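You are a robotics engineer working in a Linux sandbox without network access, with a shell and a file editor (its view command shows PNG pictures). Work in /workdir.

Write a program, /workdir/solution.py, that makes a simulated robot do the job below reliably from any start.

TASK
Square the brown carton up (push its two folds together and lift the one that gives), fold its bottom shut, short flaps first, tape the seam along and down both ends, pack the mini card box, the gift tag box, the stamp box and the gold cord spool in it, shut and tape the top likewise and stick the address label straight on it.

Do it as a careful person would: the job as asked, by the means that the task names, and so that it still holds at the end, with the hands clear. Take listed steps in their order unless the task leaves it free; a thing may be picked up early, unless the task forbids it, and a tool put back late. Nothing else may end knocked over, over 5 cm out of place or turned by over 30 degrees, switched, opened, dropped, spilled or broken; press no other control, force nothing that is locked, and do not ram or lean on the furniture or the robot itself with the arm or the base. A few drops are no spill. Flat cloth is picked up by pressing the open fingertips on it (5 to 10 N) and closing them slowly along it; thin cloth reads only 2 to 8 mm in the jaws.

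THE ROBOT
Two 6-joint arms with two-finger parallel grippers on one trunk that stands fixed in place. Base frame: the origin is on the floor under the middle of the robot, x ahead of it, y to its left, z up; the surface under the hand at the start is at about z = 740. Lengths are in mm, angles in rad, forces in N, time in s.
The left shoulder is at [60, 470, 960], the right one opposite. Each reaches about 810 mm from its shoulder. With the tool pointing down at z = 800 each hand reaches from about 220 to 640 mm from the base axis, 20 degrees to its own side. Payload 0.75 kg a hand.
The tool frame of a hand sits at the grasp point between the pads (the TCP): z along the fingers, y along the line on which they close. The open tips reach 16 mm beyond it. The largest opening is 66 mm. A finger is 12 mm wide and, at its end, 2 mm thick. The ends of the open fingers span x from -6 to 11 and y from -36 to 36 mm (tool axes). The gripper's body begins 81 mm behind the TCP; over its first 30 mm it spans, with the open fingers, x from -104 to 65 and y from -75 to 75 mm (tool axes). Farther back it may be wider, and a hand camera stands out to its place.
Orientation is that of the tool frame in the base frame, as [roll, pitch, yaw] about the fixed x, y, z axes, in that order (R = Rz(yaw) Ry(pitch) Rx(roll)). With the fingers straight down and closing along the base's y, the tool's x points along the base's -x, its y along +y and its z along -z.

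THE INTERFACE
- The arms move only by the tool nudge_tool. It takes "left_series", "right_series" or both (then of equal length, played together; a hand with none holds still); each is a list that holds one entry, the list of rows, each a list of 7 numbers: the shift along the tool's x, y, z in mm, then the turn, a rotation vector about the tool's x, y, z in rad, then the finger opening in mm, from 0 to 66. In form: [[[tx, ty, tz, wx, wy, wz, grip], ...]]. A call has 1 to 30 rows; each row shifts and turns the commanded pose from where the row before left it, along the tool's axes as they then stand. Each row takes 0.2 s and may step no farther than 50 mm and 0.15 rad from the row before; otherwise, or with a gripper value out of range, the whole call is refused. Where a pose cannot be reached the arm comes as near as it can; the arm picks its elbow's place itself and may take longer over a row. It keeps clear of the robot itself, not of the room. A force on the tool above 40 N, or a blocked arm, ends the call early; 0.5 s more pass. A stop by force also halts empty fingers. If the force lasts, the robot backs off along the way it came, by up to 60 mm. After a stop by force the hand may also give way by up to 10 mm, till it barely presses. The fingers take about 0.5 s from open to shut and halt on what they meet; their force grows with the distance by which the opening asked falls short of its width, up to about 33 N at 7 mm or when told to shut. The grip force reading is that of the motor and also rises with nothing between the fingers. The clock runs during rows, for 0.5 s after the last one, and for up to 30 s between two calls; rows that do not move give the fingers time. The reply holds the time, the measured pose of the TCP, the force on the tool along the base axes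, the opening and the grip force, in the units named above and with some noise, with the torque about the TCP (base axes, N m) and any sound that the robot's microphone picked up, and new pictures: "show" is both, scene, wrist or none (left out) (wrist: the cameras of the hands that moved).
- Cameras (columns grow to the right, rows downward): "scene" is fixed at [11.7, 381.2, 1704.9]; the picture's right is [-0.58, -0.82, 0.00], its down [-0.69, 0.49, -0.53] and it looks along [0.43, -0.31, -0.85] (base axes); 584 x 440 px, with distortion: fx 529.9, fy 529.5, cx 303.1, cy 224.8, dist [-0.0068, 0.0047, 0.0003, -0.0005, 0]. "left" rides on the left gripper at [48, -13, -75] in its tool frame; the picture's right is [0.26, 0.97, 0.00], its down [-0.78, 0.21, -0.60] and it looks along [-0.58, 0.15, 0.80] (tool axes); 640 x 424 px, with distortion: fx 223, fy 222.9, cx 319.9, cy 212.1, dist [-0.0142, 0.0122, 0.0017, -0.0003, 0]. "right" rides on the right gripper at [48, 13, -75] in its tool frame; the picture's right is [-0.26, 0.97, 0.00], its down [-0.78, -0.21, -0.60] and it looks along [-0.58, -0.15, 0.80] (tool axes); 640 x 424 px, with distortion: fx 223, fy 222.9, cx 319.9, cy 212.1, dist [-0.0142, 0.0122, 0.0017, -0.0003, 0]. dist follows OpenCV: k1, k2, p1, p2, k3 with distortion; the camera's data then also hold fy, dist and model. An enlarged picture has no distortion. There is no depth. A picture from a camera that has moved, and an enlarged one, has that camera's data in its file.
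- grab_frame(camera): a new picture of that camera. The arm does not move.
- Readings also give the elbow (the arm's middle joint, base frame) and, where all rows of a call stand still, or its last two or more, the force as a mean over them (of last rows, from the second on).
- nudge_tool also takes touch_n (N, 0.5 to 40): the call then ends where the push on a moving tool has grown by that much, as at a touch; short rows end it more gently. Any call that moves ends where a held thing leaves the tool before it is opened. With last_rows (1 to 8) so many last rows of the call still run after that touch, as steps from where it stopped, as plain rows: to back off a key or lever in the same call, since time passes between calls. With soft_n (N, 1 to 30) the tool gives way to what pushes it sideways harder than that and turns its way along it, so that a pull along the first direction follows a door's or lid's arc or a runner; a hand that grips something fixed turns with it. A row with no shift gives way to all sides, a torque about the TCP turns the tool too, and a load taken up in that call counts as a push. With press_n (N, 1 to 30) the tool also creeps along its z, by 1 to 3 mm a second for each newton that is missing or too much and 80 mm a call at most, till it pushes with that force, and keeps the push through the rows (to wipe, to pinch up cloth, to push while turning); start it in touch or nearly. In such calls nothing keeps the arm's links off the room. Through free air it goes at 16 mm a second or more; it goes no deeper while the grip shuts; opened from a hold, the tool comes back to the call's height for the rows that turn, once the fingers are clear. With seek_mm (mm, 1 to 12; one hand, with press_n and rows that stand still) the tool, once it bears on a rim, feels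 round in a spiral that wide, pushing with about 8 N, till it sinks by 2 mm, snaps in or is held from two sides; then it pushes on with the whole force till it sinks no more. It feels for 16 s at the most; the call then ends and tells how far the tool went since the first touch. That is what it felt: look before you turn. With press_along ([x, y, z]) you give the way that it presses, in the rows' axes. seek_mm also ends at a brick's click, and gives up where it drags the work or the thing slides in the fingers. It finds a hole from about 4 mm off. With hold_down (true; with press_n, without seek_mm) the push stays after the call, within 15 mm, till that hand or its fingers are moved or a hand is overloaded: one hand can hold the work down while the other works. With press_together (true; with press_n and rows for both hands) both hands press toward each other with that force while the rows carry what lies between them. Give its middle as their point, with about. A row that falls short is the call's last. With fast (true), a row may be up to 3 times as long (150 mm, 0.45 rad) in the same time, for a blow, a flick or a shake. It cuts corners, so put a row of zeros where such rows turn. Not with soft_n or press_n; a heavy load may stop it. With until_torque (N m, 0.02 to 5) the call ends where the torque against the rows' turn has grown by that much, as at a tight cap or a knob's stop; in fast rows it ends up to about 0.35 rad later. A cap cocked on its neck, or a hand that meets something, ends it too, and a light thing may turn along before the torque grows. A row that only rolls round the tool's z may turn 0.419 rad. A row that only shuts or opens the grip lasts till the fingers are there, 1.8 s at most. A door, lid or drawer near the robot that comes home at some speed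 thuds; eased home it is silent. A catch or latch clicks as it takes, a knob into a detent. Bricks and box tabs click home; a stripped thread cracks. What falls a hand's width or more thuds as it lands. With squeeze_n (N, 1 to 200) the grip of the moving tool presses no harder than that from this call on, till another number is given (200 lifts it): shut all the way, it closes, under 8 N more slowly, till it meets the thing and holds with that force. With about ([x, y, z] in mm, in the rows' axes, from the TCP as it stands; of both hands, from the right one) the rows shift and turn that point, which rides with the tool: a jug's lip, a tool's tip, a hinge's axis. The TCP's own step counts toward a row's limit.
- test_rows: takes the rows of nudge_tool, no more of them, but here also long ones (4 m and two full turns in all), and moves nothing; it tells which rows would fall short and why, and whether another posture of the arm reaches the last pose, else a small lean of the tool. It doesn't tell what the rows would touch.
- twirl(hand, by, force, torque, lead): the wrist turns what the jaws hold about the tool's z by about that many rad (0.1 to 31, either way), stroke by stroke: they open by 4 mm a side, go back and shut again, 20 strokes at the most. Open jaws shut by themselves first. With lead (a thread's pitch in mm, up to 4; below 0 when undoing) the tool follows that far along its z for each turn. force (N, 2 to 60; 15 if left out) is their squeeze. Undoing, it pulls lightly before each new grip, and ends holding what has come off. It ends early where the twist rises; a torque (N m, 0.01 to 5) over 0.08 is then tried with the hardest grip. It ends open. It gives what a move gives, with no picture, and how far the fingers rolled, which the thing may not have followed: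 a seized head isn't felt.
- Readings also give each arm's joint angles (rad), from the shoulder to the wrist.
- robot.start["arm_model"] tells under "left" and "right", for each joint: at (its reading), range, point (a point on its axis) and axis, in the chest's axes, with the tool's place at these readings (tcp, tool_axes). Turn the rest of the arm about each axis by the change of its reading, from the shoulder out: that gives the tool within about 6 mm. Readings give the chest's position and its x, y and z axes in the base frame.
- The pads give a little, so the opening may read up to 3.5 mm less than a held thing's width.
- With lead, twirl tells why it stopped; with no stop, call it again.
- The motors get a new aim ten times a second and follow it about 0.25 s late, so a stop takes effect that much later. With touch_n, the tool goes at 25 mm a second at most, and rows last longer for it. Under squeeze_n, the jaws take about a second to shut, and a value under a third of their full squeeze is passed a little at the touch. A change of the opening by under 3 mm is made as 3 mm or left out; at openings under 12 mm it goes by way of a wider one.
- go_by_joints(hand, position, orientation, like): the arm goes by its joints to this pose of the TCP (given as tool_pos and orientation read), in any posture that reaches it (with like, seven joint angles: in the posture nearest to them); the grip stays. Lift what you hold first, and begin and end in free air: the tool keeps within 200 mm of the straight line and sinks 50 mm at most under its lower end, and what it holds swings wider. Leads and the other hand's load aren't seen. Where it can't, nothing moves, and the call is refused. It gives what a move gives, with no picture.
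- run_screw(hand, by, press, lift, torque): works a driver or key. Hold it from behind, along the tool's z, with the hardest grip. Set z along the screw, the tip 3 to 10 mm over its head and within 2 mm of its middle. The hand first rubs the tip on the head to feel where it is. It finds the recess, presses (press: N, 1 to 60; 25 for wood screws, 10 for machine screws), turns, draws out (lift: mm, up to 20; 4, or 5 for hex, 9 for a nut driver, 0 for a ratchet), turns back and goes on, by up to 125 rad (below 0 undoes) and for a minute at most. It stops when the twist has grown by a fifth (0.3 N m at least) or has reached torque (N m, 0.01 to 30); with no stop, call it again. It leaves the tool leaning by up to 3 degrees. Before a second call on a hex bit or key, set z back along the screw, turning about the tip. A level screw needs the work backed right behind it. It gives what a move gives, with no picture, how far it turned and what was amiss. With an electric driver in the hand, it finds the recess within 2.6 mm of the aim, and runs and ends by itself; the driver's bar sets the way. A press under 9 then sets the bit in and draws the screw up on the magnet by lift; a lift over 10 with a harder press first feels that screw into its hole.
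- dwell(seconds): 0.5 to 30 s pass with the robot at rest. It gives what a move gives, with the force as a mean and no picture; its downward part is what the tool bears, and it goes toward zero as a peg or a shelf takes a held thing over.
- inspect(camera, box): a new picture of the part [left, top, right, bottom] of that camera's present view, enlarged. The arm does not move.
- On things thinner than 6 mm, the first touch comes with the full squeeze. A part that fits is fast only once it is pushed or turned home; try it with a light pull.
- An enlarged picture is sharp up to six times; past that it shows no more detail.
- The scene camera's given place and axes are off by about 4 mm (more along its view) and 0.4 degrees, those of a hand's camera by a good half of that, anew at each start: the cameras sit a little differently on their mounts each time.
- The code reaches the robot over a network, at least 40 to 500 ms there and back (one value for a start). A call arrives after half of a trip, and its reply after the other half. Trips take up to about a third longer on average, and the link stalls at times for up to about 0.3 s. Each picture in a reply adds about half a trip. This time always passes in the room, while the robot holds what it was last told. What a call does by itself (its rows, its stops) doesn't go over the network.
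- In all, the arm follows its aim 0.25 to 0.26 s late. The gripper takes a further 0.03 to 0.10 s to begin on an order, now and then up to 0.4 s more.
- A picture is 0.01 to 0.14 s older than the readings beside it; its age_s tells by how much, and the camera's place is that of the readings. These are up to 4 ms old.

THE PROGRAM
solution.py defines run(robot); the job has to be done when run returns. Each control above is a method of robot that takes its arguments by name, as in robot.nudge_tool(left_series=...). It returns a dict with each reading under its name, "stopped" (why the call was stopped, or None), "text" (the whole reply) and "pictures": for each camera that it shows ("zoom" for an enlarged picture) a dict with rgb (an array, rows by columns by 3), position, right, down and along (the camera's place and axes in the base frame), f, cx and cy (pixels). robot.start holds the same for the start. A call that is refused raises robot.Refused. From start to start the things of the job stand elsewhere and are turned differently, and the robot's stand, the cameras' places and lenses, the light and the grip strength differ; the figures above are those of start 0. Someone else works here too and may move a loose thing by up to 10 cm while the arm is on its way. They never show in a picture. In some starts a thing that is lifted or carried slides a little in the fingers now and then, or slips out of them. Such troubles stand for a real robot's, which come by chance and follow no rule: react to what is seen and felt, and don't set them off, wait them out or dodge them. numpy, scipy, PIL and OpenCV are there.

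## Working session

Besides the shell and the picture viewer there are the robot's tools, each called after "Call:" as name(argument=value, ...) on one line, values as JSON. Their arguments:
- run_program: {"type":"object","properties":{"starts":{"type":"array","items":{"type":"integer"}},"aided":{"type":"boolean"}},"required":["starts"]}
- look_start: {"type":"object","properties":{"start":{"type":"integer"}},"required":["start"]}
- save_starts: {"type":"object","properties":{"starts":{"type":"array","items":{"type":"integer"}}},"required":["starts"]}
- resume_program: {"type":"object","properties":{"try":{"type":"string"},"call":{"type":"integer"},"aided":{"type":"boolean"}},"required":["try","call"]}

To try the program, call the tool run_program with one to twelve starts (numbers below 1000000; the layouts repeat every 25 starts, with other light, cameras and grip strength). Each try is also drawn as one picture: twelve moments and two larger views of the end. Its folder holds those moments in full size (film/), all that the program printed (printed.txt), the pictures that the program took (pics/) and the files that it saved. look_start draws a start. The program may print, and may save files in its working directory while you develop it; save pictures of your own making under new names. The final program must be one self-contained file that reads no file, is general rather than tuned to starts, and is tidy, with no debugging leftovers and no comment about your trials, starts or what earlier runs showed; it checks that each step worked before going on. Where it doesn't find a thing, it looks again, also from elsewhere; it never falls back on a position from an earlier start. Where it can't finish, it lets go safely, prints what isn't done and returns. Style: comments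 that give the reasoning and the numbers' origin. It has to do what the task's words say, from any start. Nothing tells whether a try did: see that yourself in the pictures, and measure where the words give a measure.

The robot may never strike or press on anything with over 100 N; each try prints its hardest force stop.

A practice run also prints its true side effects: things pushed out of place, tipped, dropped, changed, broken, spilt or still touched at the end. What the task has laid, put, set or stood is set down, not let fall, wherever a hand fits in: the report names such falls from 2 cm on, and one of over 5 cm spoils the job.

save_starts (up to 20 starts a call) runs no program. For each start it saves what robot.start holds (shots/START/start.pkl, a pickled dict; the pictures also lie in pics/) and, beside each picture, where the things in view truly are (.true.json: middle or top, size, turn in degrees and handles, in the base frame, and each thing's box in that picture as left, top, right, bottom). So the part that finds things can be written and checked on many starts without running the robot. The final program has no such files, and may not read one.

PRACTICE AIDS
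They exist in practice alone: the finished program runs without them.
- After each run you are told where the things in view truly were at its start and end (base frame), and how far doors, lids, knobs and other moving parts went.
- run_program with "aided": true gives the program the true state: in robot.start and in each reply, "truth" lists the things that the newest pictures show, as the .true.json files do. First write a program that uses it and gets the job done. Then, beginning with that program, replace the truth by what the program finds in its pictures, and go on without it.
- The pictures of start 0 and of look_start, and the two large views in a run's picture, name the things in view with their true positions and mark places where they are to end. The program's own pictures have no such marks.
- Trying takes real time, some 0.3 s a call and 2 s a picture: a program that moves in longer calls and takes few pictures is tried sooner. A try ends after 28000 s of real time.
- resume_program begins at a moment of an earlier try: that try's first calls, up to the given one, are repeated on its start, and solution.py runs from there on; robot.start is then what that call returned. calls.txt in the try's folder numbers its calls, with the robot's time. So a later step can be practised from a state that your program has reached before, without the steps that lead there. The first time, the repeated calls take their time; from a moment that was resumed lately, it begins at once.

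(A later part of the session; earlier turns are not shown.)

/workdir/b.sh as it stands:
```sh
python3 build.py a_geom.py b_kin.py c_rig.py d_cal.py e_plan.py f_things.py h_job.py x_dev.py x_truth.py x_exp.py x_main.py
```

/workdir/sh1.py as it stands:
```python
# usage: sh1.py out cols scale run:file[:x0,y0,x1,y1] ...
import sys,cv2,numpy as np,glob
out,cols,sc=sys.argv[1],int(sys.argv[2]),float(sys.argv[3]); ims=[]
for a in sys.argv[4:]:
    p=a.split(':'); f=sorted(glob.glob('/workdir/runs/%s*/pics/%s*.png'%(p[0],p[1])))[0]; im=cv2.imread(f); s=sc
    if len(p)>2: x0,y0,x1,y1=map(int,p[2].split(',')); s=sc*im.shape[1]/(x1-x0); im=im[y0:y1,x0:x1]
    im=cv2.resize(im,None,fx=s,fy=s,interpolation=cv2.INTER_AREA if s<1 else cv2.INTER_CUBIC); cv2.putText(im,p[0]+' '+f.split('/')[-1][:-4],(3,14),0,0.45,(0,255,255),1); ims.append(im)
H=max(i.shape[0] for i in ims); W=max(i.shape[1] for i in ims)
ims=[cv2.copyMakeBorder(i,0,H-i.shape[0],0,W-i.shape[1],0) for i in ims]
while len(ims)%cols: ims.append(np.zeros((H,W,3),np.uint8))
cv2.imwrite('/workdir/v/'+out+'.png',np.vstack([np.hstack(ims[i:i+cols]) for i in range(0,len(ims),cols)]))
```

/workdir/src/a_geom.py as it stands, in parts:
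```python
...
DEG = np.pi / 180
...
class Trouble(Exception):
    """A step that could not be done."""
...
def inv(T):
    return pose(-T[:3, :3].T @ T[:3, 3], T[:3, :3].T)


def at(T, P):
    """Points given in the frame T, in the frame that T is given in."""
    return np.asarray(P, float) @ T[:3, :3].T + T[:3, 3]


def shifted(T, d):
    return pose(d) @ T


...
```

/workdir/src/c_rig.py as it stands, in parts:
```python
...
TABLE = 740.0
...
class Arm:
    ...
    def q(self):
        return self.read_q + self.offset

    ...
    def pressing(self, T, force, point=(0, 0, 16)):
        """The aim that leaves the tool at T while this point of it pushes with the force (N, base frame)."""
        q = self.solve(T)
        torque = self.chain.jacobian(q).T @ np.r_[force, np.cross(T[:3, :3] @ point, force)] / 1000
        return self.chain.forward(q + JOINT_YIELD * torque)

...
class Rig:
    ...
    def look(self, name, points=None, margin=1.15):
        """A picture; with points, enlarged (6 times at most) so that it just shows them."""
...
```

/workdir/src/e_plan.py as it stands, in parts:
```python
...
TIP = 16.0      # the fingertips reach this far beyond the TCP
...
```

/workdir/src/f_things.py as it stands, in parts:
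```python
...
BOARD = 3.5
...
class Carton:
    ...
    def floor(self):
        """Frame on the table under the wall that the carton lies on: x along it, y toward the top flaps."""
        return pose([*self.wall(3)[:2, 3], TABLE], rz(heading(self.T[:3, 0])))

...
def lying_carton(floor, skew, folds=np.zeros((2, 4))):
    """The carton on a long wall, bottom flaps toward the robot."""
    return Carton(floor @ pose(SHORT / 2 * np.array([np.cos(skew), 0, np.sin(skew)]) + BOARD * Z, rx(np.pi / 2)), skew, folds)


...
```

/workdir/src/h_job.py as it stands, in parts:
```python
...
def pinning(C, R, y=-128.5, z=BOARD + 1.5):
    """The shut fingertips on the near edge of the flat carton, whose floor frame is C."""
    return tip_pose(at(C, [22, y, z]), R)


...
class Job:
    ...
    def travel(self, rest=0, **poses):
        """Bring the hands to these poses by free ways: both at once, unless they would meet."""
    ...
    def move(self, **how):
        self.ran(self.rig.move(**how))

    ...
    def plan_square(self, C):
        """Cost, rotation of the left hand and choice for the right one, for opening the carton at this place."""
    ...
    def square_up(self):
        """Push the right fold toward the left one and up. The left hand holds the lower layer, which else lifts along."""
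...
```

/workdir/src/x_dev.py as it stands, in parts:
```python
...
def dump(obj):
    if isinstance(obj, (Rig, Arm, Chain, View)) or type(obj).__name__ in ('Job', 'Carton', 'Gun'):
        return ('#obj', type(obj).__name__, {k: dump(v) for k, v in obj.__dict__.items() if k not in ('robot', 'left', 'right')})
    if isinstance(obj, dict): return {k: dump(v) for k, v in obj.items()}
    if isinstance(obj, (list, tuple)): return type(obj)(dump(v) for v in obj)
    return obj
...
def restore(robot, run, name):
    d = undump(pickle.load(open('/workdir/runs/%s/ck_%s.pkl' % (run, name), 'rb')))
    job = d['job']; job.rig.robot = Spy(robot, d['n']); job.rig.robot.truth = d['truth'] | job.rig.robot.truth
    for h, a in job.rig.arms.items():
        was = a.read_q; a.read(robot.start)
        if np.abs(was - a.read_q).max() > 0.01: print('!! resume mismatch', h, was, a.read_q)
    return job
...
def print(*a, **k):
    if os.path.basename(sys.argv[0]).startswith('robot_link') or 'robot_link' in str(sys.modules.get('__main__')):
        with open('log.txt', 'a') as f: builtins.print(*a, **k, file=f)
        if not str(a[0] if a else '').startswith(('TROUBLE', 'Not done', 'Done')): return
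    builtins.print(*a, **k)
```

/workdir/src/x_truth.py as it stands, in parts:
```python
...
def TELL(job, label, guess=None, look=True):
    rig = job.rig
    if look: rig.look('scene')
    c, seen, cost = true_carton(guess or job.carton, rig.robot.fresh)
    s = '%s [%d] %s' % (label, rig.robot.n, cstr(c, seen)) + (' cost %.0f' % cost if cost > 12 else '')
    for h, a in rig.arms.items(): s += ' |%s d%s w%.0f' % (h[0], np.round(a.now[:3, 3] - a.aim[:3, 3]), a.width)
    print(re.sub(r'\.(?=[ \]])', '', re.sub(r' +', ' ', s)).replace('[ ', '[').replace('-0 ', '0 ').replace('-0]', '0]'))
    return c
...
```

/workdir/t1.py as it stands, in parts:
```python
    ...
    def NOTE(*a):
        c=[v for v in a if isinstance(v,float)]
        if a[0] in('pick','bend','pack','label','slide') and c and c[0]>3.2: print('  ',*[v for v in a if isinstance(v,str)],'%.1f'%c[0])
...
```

```bash
cd /workdir; python3 sh1.py a 3 0.7 065_start47:077_scene 065_start47:085_zoom 065_start47:086_zoom 065_start47:087_zoom 065_start47:062_zoom 065_start47:063_zoom; cat src/c_rig.py | sed -n 60,260p
```

```text
    grid = np.concatenate([flat, np.zeros((-n % 512, 2), np.float32)]).reshape(-1, 512, 2)
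    values = cv2.remap(image, grid, None, cv2.INTER_LINEAR)
    return values.reshape(-1, *image.shape[2:])[:n].reshape(uv.shape[:-1] + image.shape[2:])


class Arm:
    """What is known of one arm. `aim` is where the tool should truly be, `command` what the robot holds."""

    def __init__(self, name, start):
        self.name = name
        self.chain = Chain(start["arm_model"][name], np.array(start["chest position"]))
        self.offset = np.zeros(6)       # true minus read joint angles, from the calibration
        self.mount = np.eye(4)          # the camera's true pose in its stated pose
        self.load = None                # mass (kg) and middle (tool frame) of what the hand holds
        self.carried = None             # balls that cover it
        self.flipped = False            # whether the wrist is bent backward
        self.grip = OPEN
        self.read(start)
        self.resume()

    def read(self, reply):
        key = self.name + "_"
        self.read_pose = pose(reply[key + "tool_pos"], Rotation.from_euler("xyz", reply[key + "orientation"]).as_matrix())
        self.read_q = self.chain.angles(reply[key + "joint angles"])
        self.force = np.array(reply[key + "ft_force"])
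        self.width = reply[key + "gripper_width"]

    def resume(self):
        """Go on from where the arm stands, as the robot does after a stop."""
        self.aim_q = self.q
        self.command = self.read_pose
        self.drag = np.zeros(6)
        self.bias = np.zeros(6)

    @property
    def q(self):
        return self.read_q + self.offset

    @property
    def now(self):
        return self.chain.forward(self.q)

    @property
    def aim(self):
        return self.chain.forward(self.aim_q)

    def solve(self, T):
        """Angles for a tool pose, with the wrist bent the way that it is now."""
        return self.chain.inverse(T, flip=self.flipped)

    def order(self, q):
        """The pose to command so that the joints truly come to q, in spite of sag and friction."""
        self.drag = np.clip(self.drag + 4 * (q - self.aim_q), -JOINT_DRAG, JOINT_DRAG)
        self.bias = self.bias * np.exp(-np.abs(q - self.aim_q).max())
        self.aim_q = q
        own = self.chain.weight(q)
        sag = JOINT_GIVE * own + JOINT_YIELD * (self.chain.weight(q, self.load) - own)
        return self.chain.forward(q - self.offset - sag + self.drag + self.bias)

    def pressing(self, T, force, point=(0, 0, 16)):
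        """The aim that leaves the tool at T while this point of it pushes with the force (N, base frame)."""
        q = self.solve(T)
        torque = self.chain.jacobian(q).T @ np.r_[force, np.cross(T[:3, :3] @ point, force)] / 1000
        return self.chain.forward(q + JOINT_YIELD * torque)

    def row(self, q):
        step = inv(self.command) @ self.order(q)
        shift, turn = step[:3, 3], rotvec(step[:3, :3])
        cut = min(1.0, 49.0 / (np.linalg.norm(shift) + 1e-9), 0.147 / (np.linalg.norm(turn) + 1e-9))
        shift, turn = np.round(shift * cut, 1), np.round(turn * cut, 3)
        self.command = self.command @ pose(shift, rot(turn))
        return shift.tolist() + turn.tolist() + [float(self.grip)]


class Rig:
    """The robot, moved and seen in true coordinates."""

    def __init__(self, robot):
        self.robot = robot
        self.arms = {h: Arm(h, robot.start) for h in HANDS}
        self.left, self.right = self.arms["left"], self.arms["right"]
        self.lenses = {c: {k: v for k, v in p.items() if k != "rgb"} | {"size": p["rgb"].shape[1::-1]}
                       for c, p in robot.start["pictures"].items()}
        self.scene_pose = camera_pose(self.lenses["scene"])
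        self.heard = ""
        for h, arm in self.arms.items():
            arm.camera = inv(arm.read_pose) @ camera_pose(self.lenses[h])

    def call(self, control, **arguments):
        reply = getattr(self.robot, control)(**arguments)
        for h, arm in self.arms.items():
            if h + "_tool_pos" in reply:
                arm.read(reply)
        self.heard += " ".join(line for line in reply["text"].split("\n") if "heard:" in line)
        return reply

    def camera(self, name):
        if name == "scene":
            return self.scene_pose
        arm = self.arms[name]
        return arm.now @ arm.camera @ arm.mount

    def look(self, name, points=None, margin=1.15):
        """A picture; with points, enlarged (6 times at most) so that it just shows them."""
        T, lens = self.camera(name), self.lenses[name]
        if points is not None:
            Q = at(inv(T), points).reshape(-1, 3)
            uv = lens["f"] * Q[:, :2] / np.maximum(Q[:, 2:], 1.0) + [lens["cx"], lens["cy"]]
            size = np.array(lens["size"], float)
            low, high = np.clip(uv.min(0), 0, size), np.clip(uv.max(0), 0, size)
            half = size / 2 * np.clip(((high - low) / size).max() * margin, 1 / 6, 1)
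            if half[0] < 0.45 * size[0]:
                middle = np.clip((low + high) / 2, half, size - half)
                box = np.round(np.r_[middle - half, middle + half]).astype(int).tolist()
                return View(self.call("inspect", camera=name, box=box)["pictures"]["zoom"], T, name)
        return View(self.call("grab_frame", camera=name)["pictures"][name], T, name)

    def play(self, joints, **options):
        """Run the arms through these true joint angles, one row each. Tells whether all rows ran."""
        count = len(next(iter(joints.values())))
        for first in range(0, count, 30):
            series = {h + "_series": [[self.arms[h].row(q) for q in qs[first:first + 30]]] for h, qs in joints.items()}
            reply = self.call("nudge_tool", **series, **options)
            if reply["stopped"] or "out of reach" in reply["text"]:
                print("stopped:", reply["stopped"] or "out of reach")
                for h in joints:
                    self.arms[h].resume()
                    self.jump(h, self.arms[h].q)
                return False
        return True

    def move(self, speed=150.0, spin=0.6, rest=0, squeeze=None, **paths):
        """Straight moves through the given poses; both hands pass their poses at the same moments."""
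        paths = {h: [self.arms[h].aim] + (list(p) if isinstance(p, list) else [p]) for h, p in paths.items()}
        legs = max(len(p) for p in paths.values())
        paths = {h: p + p[-1:] * (legs - len(p)) for h, p in paths.items()}
        steps = np.array([[gap(a, b) for a, b in zip(p, p[1:])] for p in paths.values()]).max(0)
        clock = np.r_[0, np.cumsum(np.maximum((steps / [speed, spin]).max(1), 1e-3))]
        # Every corner of a long leg gets a row of its own; short legs are run through.
        marks = [0.0]
        for a, b in zip(clock, clock[1:]):
            if b - marks[-1] > 0.6 * ROW_S or b == clock[-1]:
                marks += np.linspace(marks[-1], b, int(np.ceil((b - marks[-1]) / ROW_S - 0.05)) + 1 or 2)[1:].tolist() or [b]
        joints = {}
        for h, path in paths.items():
            chain, q, joints[h] = self.arms[h].chain, self.arms[h].aim_q, []
            for t in marks[1:] + marks[-1:] * rest:
                k = min(np.searchsorted(clock, t - 1e-9) - 1, legs - 2)
                q = chain.inverse(blend(path[k], path[k + 1], (t - clock[k]) / (clock[k + 1] - clock[k])), q)
                joints[h].append(q)
        return self.play(joints, **({} if squeeze is None else {"squeeze_n": squeeze}))

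    def rows_of(self, rest=0, pace=0.45, **ways):
        """Postures, one a row, that take the arms through these true joint angles and end together."""
        joints = {}
        for h, way in ways.items():
            arm, joints[h] = self.arms[h], []
            for a, b in zip([arm.aim_q] + way, way):
                poses = [arm.chain.forward(k) for k in np.linspace(a, b, 9)]
                far, turn = np.array([gap(*pair) for pair in zip(poses, poses[1:])]).max(0) * 8
                count = max(np.abs(b - a).max() / (2 * pace * ROW_S), far / (100 * pace), turn / (0.3 * pace))
                joints[h] += list(np.linspace(a, b, int(count) + 3)[1:])
        count = max(len(qs) for qs in joints.values()) + 1 + rest
        return {h: qs + qs[-1:] * (count - len(qs)) for h, qs in joints.items()}

    def jump(self, hand, q):
        """Let the robot plan the way to these true joint angles; this may change the wrist posture."""
        arm = self.arms[hand]
        arm.bias = np.zeros(6)
        T = arm.order(q)
        try:
            reply = self.call("go_by_joints", hand=hand, position=T[:3, 3].tolist(), like=arm.chain.reading(q - arm.offset),
                              orientation=Rotation.from_matrix(T[:3, :3]).as_euler("xyz").tolist())
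        except self.robot.Refused as refusal:
            reply = {"stopped": str(refusal)}
        if reply["stopped"]:
            print("stopped:", reply["stopped"])
            arm.resume()
            return False
        arm.command = T
        arm.aim_q = arm.chain.inverse(arm.aim, arm.q)
        return True

    def settle(self, *hands, tolerance=1.2, tries=3):
        """In free air, trim the commands till the tools stand at their aims."""
        for _ in range(tries):
            late = [self.arms[h] for h in hands if gap(self.arms[h].now, self.arms[h].aim) @ np.array([1, 100]) > tolerance + 0.5]
            if not late:
                return
            for arm in late:
                error = arm.aim_q - arm.q
                error[np.abs(error) < 0.0012] = 0
                arm.bias = arm.bias + 0.8 * error
                arm.drag = np.where(error == 0, arm.drag, np.sign(error) * JOINT_DRAG)
            self.play({arm.name: [arm.aim_q] * 3 for arm in late})

    def fingers(self, squeeze=None, rows=4, **widths):
        for h, width in widths.items():
            self.arms[h].grip = width
        self.play({h: [self.arms[h].aim_q] * rows for h in widths}, **({} if squeeze is None else {"squeeze_n": squeeze}))
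```

View /workdir/v/a.png

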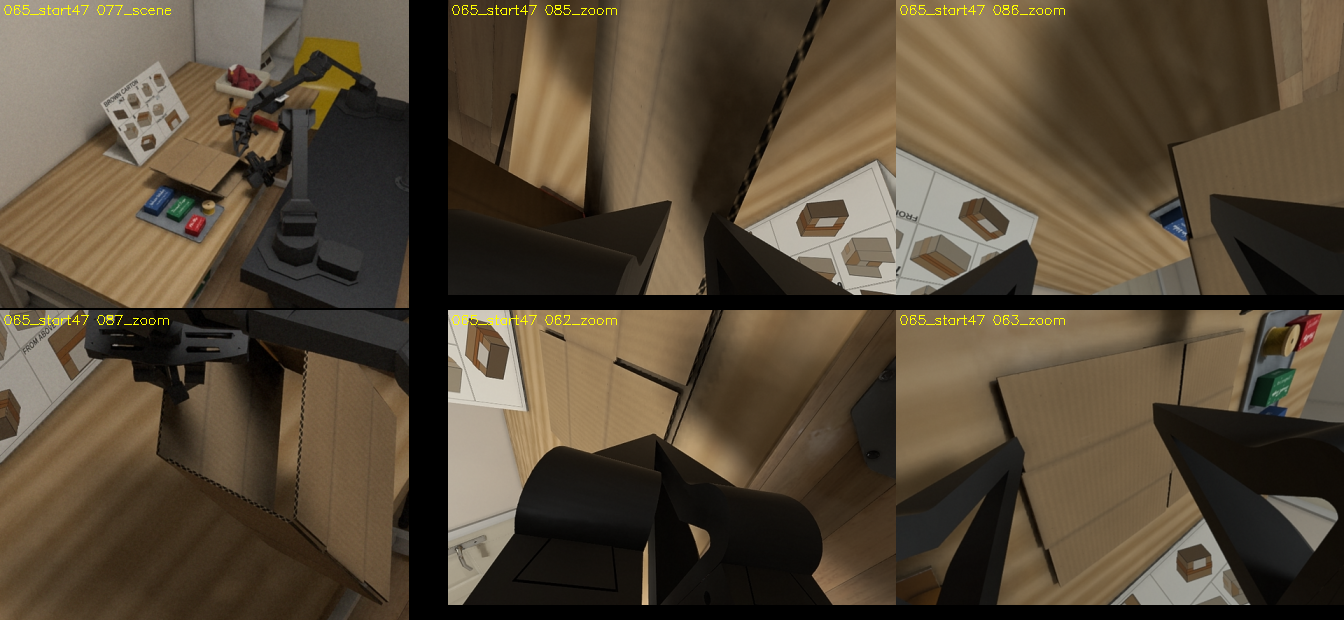

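```bash
cd /workdir; cat > src/x_main.py <<'EOF'
TRACE = False
def run(robot):
    job = restore(robot, '065_start47', 'room'); rig = job.rig; rig.heard = ''
    play = rig.play
    def snap():
        tip = at(rig.left.now, TIP * Z)
        pts = tip + np.array([[i, j, k] for i in (-60, 60) for j in (-60, 60) for k in (-20, 90)])
        a = rig.look('scene', pts); c = TELL(job, 's', lying_carton(C, 90 * DEG), look=False)
        b = rig.look('left', at(rig.left.now, [[i, j, 16] for i in (-25, 25) for j in (-25, 25)]))
        print('    tip in C', np.round(at(inv(C), tip), 1), 'F', rig.left.force)
        cv2.imwrite('snap_%03d.png' % rig.robot.n, np.hstack([cv2.resize(a.rgb, (400, 300)), cv2.resize(b.rgb, (450, 300))])[..., ::-1])
    def spy(joints, **o):
        if rig.robot.n < 55 or 'left' not in joints and rig.robot.n < 66: return play(joints, **o)
        n = len(next(iter(joints.values())))
        for k in range(0, min(n, 24), 6 if rig.robot.n > 66 else 24):
            ok = play({h: q[k:k + (6 if rig.robot.n > 66 else 24)] for h, q in joints.items()}, **o)
            if 'left' in joints: snap()
        if n > 24 and len(joints) == 2: raise Trouble('enough')
        return ok
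    rig.play = spy
    C = job.carton.floor()
    try: job.square_up()
    except Trouble as e: print('TROUBLE', e)
EOF
sh b.sh
```

```text
(no output)
```

Call:
resume_program(try="065_start47", call=48, aided=true)

```text
start 47: the program crashed; ended at 102 s after 4 calls; force stops 0; side effects: none; picture: runs/066_start47/film.png
truly, at the start (base frame, mm): brown carton middle [499.0, 164.0, 742.0], turned -103.0 degrees; mini card box middle [587.0, 410.0, 761.0], turned -89.0 degrees; brown carton inside top [456.0, 174.0, 823.0], turned -103.0 degrees; gift tag box middle [497.0, 407.0, 758.0], turned -94.0 degrees; stamp box middle [409.0, 456.0, 759.0], turned -87.0 degrees; gold cord spool middle [408.0, 361.0, 761.0], turned 89.0 degrees; address label middle [452.0, -427.0, 815.0], turned -104.0 degrees; brown carton back bottom flap middle [374.0, 29.0, 751.0], turned to 0.0 degrees (shut 90.0, open 0.0); brown carton left bottom flap middle [421.0, 213.0, 748.0], turned to 0.0 degrees (shut 90.0, open 0.0); brown carton back wall middle [463.0, 8.0, 751.0], turned to 178.0 degrees (shut 90.0, open 0.0); brown carton front bottom flap middle [410.0, 185.0, 742.0], turned to 0.0 degrees (shut 90.0, open 0.0); goods tray middle [497.0, 412.0, 745.0], turned -91.0 degrees; brown carton left wall middle [506.0, 193.0, 748.0], turned to 2.0 degrees (shut 90.0, open 0.0); brown carton back top flap middle [552.0, -12.0, 751.0], turned to 0.0 degrees (shut 90.0, open 0.0); brown carton left top flap middle [591.0, 174.0, 748.0], turned to 0.0 degrees (shut 90.0, open 0.0); red tape gun middle [513.0, -247.0, 769.0], turned -13.0 degrees
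truly, at the end (base frame, mm): brown carton middle [498.0, 149.0, 742.0], turned -93.0 degrees; mini card box middle [587.0, 410.0, 761.0], turned -89.0 degrees; brown carton inside top [453.0, 151.0, 823.0], turned -93.0 degrees; gift tag box middle [497.0, 407.0, 758.0], turned -94.0 degrees; stamp box middle [409.0, 456.0, 759.0], turned -87.0 degrees; gold cord spool middle [408.0, 361.0, 761.0], turned 89.0 degrees; address label middle [452.0, -427.0, 815.0], turned -104.0 degrees; brown carton front bottom flap middle [407.0, 154.0, 742.0], turned to 0.0 degrees (shut 90.0, open 0.0); brown carton left bottom flap middle [412.0, 184.0, 748.0], turned to 0.3 degrees (shut 90.0, open 0.0); brown carton right bottom flap middle [400.0, -36.0, 745.0], turned to -0.1 degrees (shut 90.0, open 0.0); brown carton back bottom flap middle [397.0, -6.0, 751.0], turned to 0.4 degrees (shut 90.0, open 0.0); brown carton right wall middle [487.0, -41.0, 745.0], turned to 2.0 degrees (shut 90.0, open 0.0); brown carton back wall middle [489.0, -11.0, 751.0], turned to 178.0 degrees (shut 90.0, open 0.0); brown carton left wall middle [500.0, 179.0, 748.0], turned to 2.0 degrees (shut 90.0, open 0.0); red tape gun middle [513.0, -247.0, 769.0], turned -13.0 degrees; brown carton right top flap middle [574.0, -46.0, 745.0], turned to -0.0 degrees (shut 90.0, open 0.0)
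truly, parts that move: brown carton back bottom flap turns from 90 (shut) to 0 (open) degrees: 0 at the start, 0 to 0.5 on the way, 0.4 at the end; brown carton left bottom flap turns from 90 (shut) to 0 (open) degrees: 0 at the start, 0 to 0.4 on the way, 0.3 at the end; brown carton back wall turns from 90 (shut) to 0 (open) degrees: 178 at the start, 178 to 178 on the way, 178 at the end; brown carton front bottom flap turns from 90 (shut) to 0 (open) degrees: 0 at the start, 0 to 0 on the way, 0 at the end; brown carton left wall turns from 90 (shut) to 0 (open) degrees: 2 at the start, 2 to 2 on the way, 2 at the end; brown carton back top flap turns from 90 (shut) to 0 (open) degrees: 0 at the start, 0 to 0 on the way, 0 at the end; brown carton left top flap turns from 90 (shut) to 0 (open) degrees: 0 at the start, 0 to 0 on the way, 0 at the end; brown carton front top flap turns from 90 (shut) to 0 (open) degrees: 0 at the start, 0 to 0 on the way, 0 at the end
Traceback (most recent call last):
  File "solution.py", line 2005, in run
    try: job.square_up()
         ~~~~~~~~~~~~~^^
  File "solution.py", line 1152, in square_up
    self.confirm()
    ~~~~~~~~~~~~^^
  File "solution.py", line 1065, in confirm
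    seen = SEE_CARTON(self, "confirm", self.shots(HANDS, self.carton.outline()), self.carton)
  File "solution.py", line 1939, in SEE_CARTON
    T = RECORD(job, kind, views, guess=guess)
  File "solution.py", line 1937, in RECORD
    keep('see_%03d' % rig.robot.n, dict(kind=kind, views=views, truth=T, job=job, **more)); return T
    ~~~~^^^^^^^^^^^^^^^^^^^^^^^^^^^^^^^^^^^^^^^^^^^^^^^^^^^^^^^^^^^^^^^^^^^^^^^^^^^^^^^^^^
  File "solution.py", line 1838, in keep
    def keep(name, obj): pickle.dump(dump(obj), open(name + '.pkl', 'wb'))
                         ~~~~~~~~~~~^^^^^^^^^^^^^^^^^^^^^^^^^^^^^^^^^^^^^^
AttributeError: Can't get local object 'run.<locals>.spy'
```

```bash
cd /workdir; cut -c1-200 runs/066*/log.txt; ls runs/066*
```

```text
   square 1.02 z[ 0.71 -0.04 -0.71] y[-0.71  0.04 -0.71] (-105,0,-10,1)
calls.txt
film
film.png
log.txt
pics
printed.txt
see_052.pkl
solution.py
```

```bash
cd /workdir; sed -i "s/if k not in ('robot', 'left', 'right')})/if k not in ('robot', 'left', 'right') and not callable(v)})/" src/x_dev.py; sh b.sh
```

```text
(no output)
```

Call:
resume_program(try="065_start47", call=48, aided=true)

```text
start 47: the program ran to its end; ended at 156 s after 42 calls; force stops 0; side effects: swap tray was pushed out of place; swap back top is still touched; swap front bottom is still touched; picture: runs/067_start47/film.png
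truly, at the start (base frame, mm): brown carton middle [499.0, 164.0, 742.0], turned -103.0 degrees; mini card box middle [587.0, 410.0, 761.0], turned -89.0 degrees; brown carton inside top [456.0, 174.0, 823.0], turned -103.0 degrees; gift tag box middle [497.0, 407.0, 758.0], turned -94.0 degrees; stamp box middle [409.0, 456.0, 759.0], turned -87.0 degrees; gold cord spool middle [408.0, 361.0, 761.0], turned 89.0 degrees; address label middle [452.0, -427.0, 815.0], turned -104.0 degrees; brown carton back bottom flap middle [374.0, 29.0, 751.0], turned to 0.0 degrees (shut 90.0, open 0.0); brown carton left bottom flap middle [421.0, 213.0, 748.0], turned to 0.0 degrees (shut 90.0, open 0.0); brown carton back wall middle [463.0, 8.0, 751.0], turned to 178.0 degrees (shut 90.0, open 0.0); brown carton front bottom flap middle [410.0, 185.0, 742.0], turned to 0.0 degrees (shut 90.0, open 0.0); goods tray middle [497.0, 412.0, 745.0], turned -91.0 degrees; brown carton left wall middle [506.0, 193.0, 748.0], turned to 2.0 degrees (shut 90.0, open 0.0); brown carton back top flap middle [552.0, -12.0, 751.0], turned to 0.0 degrees (shut 90.0, open 0.0); brown carton left top flap middle [591.0, 174.0, 748.0], turned to 0.0 degrees (shut 90.0, open 0.0); red tape gun middle [513.0, -247.0, 769.0], turned -13.0 degrees
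truly, at the end (base frame, mm): brown carton middle [314.0, 309.0, 848.0], turned 64.0 degrees; mini card box middle [555.0, 526.0, 761.0], turned -86.0 degrees; brown carton inside top [274.0, 329.0, 930.0], turned 64.0 degrees; gift tag box middle [439.0, 557.0, 758.0], turned -118.0 degrees; stamp box middle [363.0, 574.0, 759.0], turned -99.0 degrees; gold cord spool middle [358.0, 452.0, 761.0], turned 111.0 degrees; address label middle [452.0, -427.0, 815.0], turned -104.0 degrees; brown carton front bottom flap middle [358.0, 289.0, 925.0], turned to 1.5 degrees (shut 90.0, open 0.0); brown carton left bottom flap middle [293.0, 264.0, 952.0], turned to -1.3 degrees (shut 90.0, open 0.0); brown carton back bottom flap middle [331.0, 438.0, 981.0], turned to -0.7 degrees (shut 90.0, open 0.0); brown carton right bottom flap middle [392.0, 463.0, 948.0], turned to 1.3 degrees (shut 90.0, open 0.0); brown carton left wall middle [250.0, 284.0, 879.0], turned to 40.2 degrees (shut 90.0, open 0.0); brown carton back wall middle [286.0, 459.0, 905.0], turned to 139.9 degrees (shut 90.0, open 0.0); brown carton right wall middle [350.0, 484.0, 874.0], turned to 40.1 degrees (shut 90.0, open 0.0); brown carton front top flap middle [268.0, 330.0, 772.0], turned to 1.0 degrees (shut 90.0, open 0.0); brown carton left top flap middle [208.0, 304.0, 805.0], turned to 1.0 degrees (shut 90.0, open 0.0)
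truly, parts that move: brown carton back bottom flap turns from 90 (shut) to 0 (open) degrees: 0 at the start, -0.7 to 0.4 on the way, -0.7 at the end; brown carton left bottom flap turns from 90 (shut) to 0 (open) degrees: 0 at the start, -2 to 0.3 on the way, -1.3 at the end; brown carton back wall turns from 90 (shut) to 0 (open) degrees: 178 at the start, 45 to 178 on the way, 139.9 at the end; brown carton front bottom flap turns from 90 (shut) to 0 (open) degrees: 0 at the start, -2.8 to 1.5 on the way, 1.5 at the end; brown carton left wall turns from 90 (shut) to 0 (open) degrees: 2 at the start, 2 to 135 on the way, 40.2 at the end; brown carton back top flap turns from 90 (shut) to 0 (open) degrees: 0 at the start, 0 to 0 on the way, 0 at the end; brown carton left top flap turns from 90 (shut) to 0 (open) degrees: 0 at the start, 0 to 1.9 on the way, 1 at the end; brown carton right wall turns from 90 (shut) to 0 (open) degrees: 2 at the start, 2 to 135 on the way, 40.1 at the end
TROUBLE enough
```

```bash
cd /workdir; cut -c1-200 runs/067*/log.txt; ls runs/067*
```

```text
   square 1.02 z[ 0.71 -0.04 -0.71] y[-0.71  0.04 -0.71] (-105,0,-10,1)
   floor 3.08 0.70
s [57] K[496 68 746] hd -94 up[0 57 0] skew 2 F0[?,0,0,0] F1[0,0,?,?] |l d[-1 -1 1] w0 |r d[0 0 3] w66
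    tip in C [  22.8 -123.5    8.4] F [-3.3  6.3  3.9]
s [60] K[499 66 747] hd -94 up[0 57 0] skew 2 F0[?,0,-2,0] F1[0,0,?,?] |l d[4 -6 14] w0 |r d[0 0 3] w66
    tip in C [  28.3 -117.6    6.5] F [-7.4  6.7 19.6]
   down [  28.28 -117.64    3.38]
20 [64] K[500 70 767] hd -94 up[0 57 0] skew 17 F0[1,0,-1,0] F1[0,0,?,?] |l d[4 -6 13] w0 |r d[5 -9 -5] w66
138 [67] K[510 204 801] hd -94 up[0 57 1] skew 135 F0[5,-1,-1,-2] F1[0,?,?,1] |l d[5 -6 14] w0 |r d[7 -3 13] w66
s [71] K[501 146 824] hd -94 up[0 57 0] skew 89 F0[2,-1,-1,1] F1[0,?,?,1] |l d[1 0 1] w14 |r d[-1 1 0] w66
    tip in C [  27.6 -116.5   14. ] F [ 4.  -4.3 -6.9]
s [74] K[477 146 844] hd -94 up[0 56 10] skew 88 F0[2,-1,-1,1] F1[0,?,?,1] |l d[0 1 -1] w14 |r d[-1 1 0] w66
    tip in C [  26.4 -152.    55.5] F [ 4.2 -6.2 -5.8]
s [77] K[475 145 848] hd -94 up[0 56 12] skew 88 F0[2,-1,-1,1] F1[0,?,?,1] |l d[1 0 0] w14 |r d[-1 1 0] w66
    tip in C [  27.4 -155.2   66.7] F [ 3.8 -4.9 -6.2]
   pick look left 0.17 (112,46,0)
   pick look right 0.07 (-112,46,0)
s [80] K[424 348 895] hd -59 up[6 52 23] skew 86 F0[2,-1,-1,-3] F1[0,?,?,1] |l d[-1 -1 1] w14 |r d[-1 1 0] w66
    tip in C [ -95.8 -190.   138.7] F [-0.7  1.  -4.6]
s [83] K[351 431 898] hd -16 up[17 50 23] skew 83 F0[2,-1,-1,2] F1[0,?,?,2] |l d[1 1 0] w14 |r d[1 -2 1] w66
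    tip in C [-134.7 -172.2  149.9] F [-0.2  0.3 -5. ]
s [86] K[300 429 883] hd -153 up[-13 42 -37] skew 115 F0[2,?,?,2] F1[-1,-1,1,2] |l d[0 1 1] w14 |r d[1 -2 1] w66
    tip in C [-149.9 -157.8  173.1] F [ 0.2  1.2 -5.7]
s [89] K[300 385 876] hd -116 up[1 31 -48] skew 140 F0[1,?,?,1] F1[-1,-1,1,2] |l d[1 1 1] w14 |r d[1 -2 1] w66
    tip in C [-156.2 -129.9  215.8] F [-0.3  0.  -3.9]
TROUBLE enough
calls.txt
film
film.png
log.txt
pics
printed.txt
see_052.pkl
snap_058.png
snap_061.png
snap_072.png
snap_075.png
snap_078.png
snap_081.png
snap_084.png
snap_087.png
snap_090.png
solution.py
```

```bash
cd /workdir; python3 -c "
import cv2,numpy as np
f=[cv2.imread('runs/067_start47/snap_%03d.png'%n) for n in (58,61,72,75,78,81)]
cv2.imwrite('v/a.png',np.vstack([np.hstack(f[i:i+2]) for i in (0,2,4)]))"
```

```text
(no output)
```

View /workdir/v/a.png

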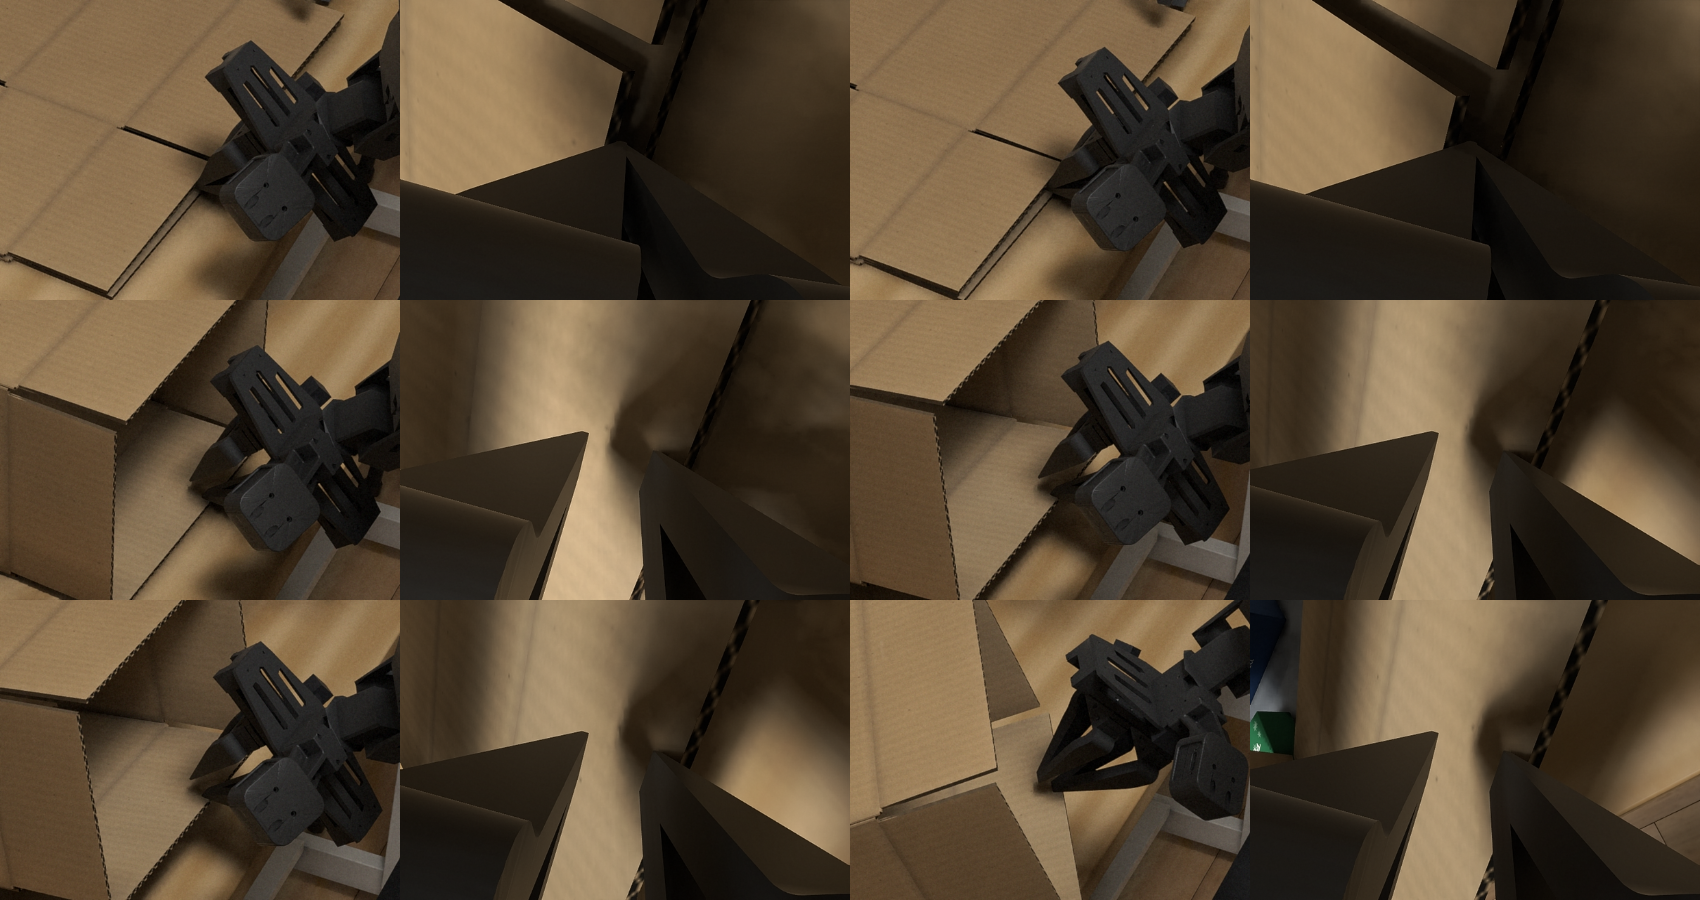

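```bash
cd /workdir
cat > src/x_main.py <<'EOF'
TRACE = False
def run(robot):
    job = restore(robot, '065_start47', 'room'); rig = job.rig; rig.heard = ''; left = rig.left
    C = job.carton.floor(); cost, R, choice = job.plan_square(C)
    left.grip = 0
    job.travel(rest=1, left=pinning(C, R, -150, 55))
    job.move(left=pinning(C, R, -142, 12), speed=80)
    job.move(left=pinning(C, R, -142, -6), speed=25, rest=2)
    floor = at(left.now, TIP * Z)[2] - TABLE
    for F in (6, 9, 12, 15, 18, 22):
        job.move(left=[pinning(C, R, -142, floor + 4.5), pinning(C, R, -136, floor + 4.5)], speed=20, rest=2)
        error = at(left.now, TIP * Z)[2] - TABLE - floor - 4.5
        job.move(left=pinning(C, R, -123, floor + 4.5 - error), speed=20, rest=1)
        a = at(inv(C), at(left.now, TIP * Z)) - floor * Z
        job.move(left=left.pressing(pinning(C, R, -123, floor + 3.5), -F * Z), speed=20, rest=10)
        NOTE("down", F, a, at(inv(C), at(left.now, TIP * Z)) - floor * Z, left.force)
        b = rig.look('left', at(rig.left.now, [[i, j, 16] for i in (-20, 20) for j in (-20, 20)]))
        job.move(left=shifted(left.now, C[:3, :3] @ [0, -3, 20]), speed=40, rest=2)
        b2 = rig.look('left', at(rig.left.now, [[i, j, 16] for i in (-20, 20) for j in (-20, 20)]))
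        cv2.imwrite('snap_%03d.png' % F, np.hstack([cv2.resize(v.rgb, (450, 300)) for v in (b, b2)])[..., ::-1])
        c = TELL(job, 'up'); C = c.floor()
        if c.T[2, 3] > 750: break
EOF
sh b.sh
```

```text
(no output)
```

Call:
resume_program(try="065_start47", call=48, aided=true)

```text
start 47: the program ran to its end; ended at 177 s after 46 calls; force stops 0; side effects: none; picture: runs/068_start47/film.png
truly, at the start (base frame, mm): brown carton middle [499.0, 164.0, 742.0], turned -103.0 degrees; mini card box middle [587.0, 410.0, 761.0], turned -89.0 degrees; brown carton inside top [456.0, 174.0, 823.0], turned -103.0 degrees; gift tag box middle [497.0, 407.0, 758.0], turned -94.0 degrees; stamp box middle [409.0, 456.0, 759.0], turned -87.0 degrees; gold cord spool middle [408.0, 361.0, 761.0], turned 89.0 degrees; address label middle [452.0, -427.0, 815.0], turned -104.0 degrees; brown carton back bottom flap middle [374.0, 29.0, 751.0], turned to 0.0 degrees (shut 90.0, open 0.0); brown carton left bottom flap middle [421.0, 213.0, 748.0], turned to 0.0 degrees (shut 90.0, open 0.0); brown carton back wall middle [463.0, 8.0, 751.0], turned to 178.0 degrees (shut 90.0, open 0.0); brown carton front bottom flap middle [410.0, 185.0, 742.0], turned to 0.0 degrees (shut 90.0, open 0.0); goods tray middle [497.0, 412.0, 745.0], turned -91.0 degrees; brown carton left wall middle [506.0, 193.0, 748.0], turned to 2.0 degrees (shut 90.0, open 0.0); brown carton back top flap middle [552.0, -12.0, 751.0], turned to 0.0 degrees (shut 90.0, open 0.0); brown carton left top flap middle [591.0, 174.0, 748.0], turned to 0.0 degrees (shut 90.0, open 0.0); red tape gun middle [513.0, -247.0, 769.0], turned -13.0 degrees
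truly, at the end (base frame, mm): brown carton middle [509.0, 156.0, 742.0], turned -98.0 degrees; mini card box middle [587.0, 410.0, 761.0], turned -89.0 degrees; brown carton inside top [465.0, 162.0, 824.0], turned -98.0 degrees; gift tag box middle [497.0, 407.0, 758.0], turned -94.0 degrees; stamp box middle [409.0, 456.0, 759.0], turned -87.0 degrees; gold cord spool middle [408.0, 361.0, 761.0], turned 89.0 degrees; address label middle [452.0, -427.0, 815.0], turned -104.0 degrees; brown carton front bottom flap middle [418.0, 168.0, 742.0], turned to -0.0 degrees (shut 90.0, open 0.0); brown carton left bottom flap middle [426.0, 198.0, 749.0], turned to -0.9 degrees (shut 90.0, open 0.0); brown carton back bottom flap middle [397.0, 10.0, 751.0], turned to 0.4 degrees (shut 90.0, open 0.0); brown carton left wall middle [513.0, 186.0, 748.0], turned to 2.0 degrees (shut 90.0, open 0.0); brown carton back wall middle [488.0, -2.0, 751.0], turned to 178.0 degrees (shut 90.0, open 0.0); brown carton right wall middle [484.0, -32.0, 745.0], turned to 2.0 degrees (shut 90.0, open 0.0); brown carton front top flap middle [599.0, 144.0, 742.0], turned to 0.1 degrees (shut 90.0, open 0.0); brown carton left top flap middle [599.0, 175.0, 748.0], turned to 0.0 degrees (shut 90.0, open 0.0); brown carton back top flap middle [578.0, -14.0, 751.0], turned to 0.0 degrees (shut 90.0, open 0.0)
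truly, parts that move: brown carton back bottom flap turns from 90 (shut) to 0 (open) degrees: 0 at the start, 0 to 0.4 on the way, 0.4 at the end; brown carton left bottom flap turns from 90 (shut) to 0 (open) degrees: 0 at the start, -0.9 to 0.3 on the way, -0.9 at the end; brown carton back wall turns from 90 (shut) to 0 (open) degrees: 178 at the start, 178 to 178 on the way, 178 at the end; brown carton front bottom flap turns from 90 (shut) to 0 (open) degrees: 0 at the start, -0.1 to 0 on the way, -0 at the end; brown carton left wall turns from 90 (shut) to 0 (open) degrees: 2 at the start, 2 to 2 on the way, 2 at the end; brown carton back top flap turns from 90 (shut) to 0 (open) degrees: 0 at the start, 0 to 0 on the way, 0 at the end; brown carton left top flap turns from 90 (shut) to 0 (open) degrees: 0 at the start, 0 to 0 on the way, 0 at the end; brown carton right wall turns from 90 (shut) to 0 (open) degrees: 2 at the start, 2 to 2 on the way, 2 at the end
```

```bash
cd /workdir; cut -c1-200 runs/068*/log.txt; python3 -c "
import cv2,numpy as np,glob
f=[cv2.imread(n) for n in sorted(glob.glob('runs/068_start47/snap_*.png'))]; f+=[f[0]*0]*(len(f)%2)
cv2.imwrite('v/a.png',np.vstack([np.hstack(f[i:i+2]) for i in range(0,len(f),2)]))"
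```

```text
   down 6 [  22.69 -123.77    4.88] [  22.34 -123.73    3.29] [ 1.4 -2.7  7.8]
up [59] K[495 69 746] hd -94 up[0 57 0] skew 2 F0[?,0,0,0] F1[?,0,0,0] |l d[1 0 1] w0 |r d[-1 0 -3] w0
   down 9 [  22.99 -123.67    3.68] [  22.39 -124.31    2.72] [ 0.2 -0.8 10.6]
up [66] K[496 69 746] hd -95 up[0 57 0] skew 2 F0[?,0,0,0] F1[?,0,0,0] |l d[0 0 2] w0 |r d[-1 0 -3] w0
   down 12 [  22.1  -123.28    5.28] [  21.66 -123.9     2.69] [ 2.3 -4.8 12.7]
up [73] K[496 71 746] hd -96 up[0 57 0] skew 2 F0[?,0,0,0] F1[?,0,0,0] |l d[0 0 0] w0 |r d[-1 0 -3] w0
   down 15 [  21.8  -122.82    5.79] [  20.19 -123.05    2.71] [-0.3 -2.1 19. ]
up [80] K[496 73 746] hd -97 up[0 57 0] skew 2 F0[?,0,0,0] F1[?,0,0,0] |l d[-1 1 1] w0 |r d[-1 0 -3] w0
   down 18 [  22.71 -122.6     5.67] [  20.81 -123.83    1.99] [-0.7  0.  23.6]
up [87] K[496 75 746] hd -97 up[0 57 0] skew 2 F0[?,0,0,0] F1[?,0,0,0] |l d[0 1 0] w0 |r d[-1 0 -3] w0
   down 22 [  24.24 -122.99    3.17] [  23.79 -122.63    2.33] [ 2.8 -1.1 22.3]
up [94] K[498 77 746] hd -97 up[0 57 0] skew 2 F0[?,0,-1,0] F1[?,0,0,0] |l d[2 1 1] w0 |r d[-1 0 -3] w0
```

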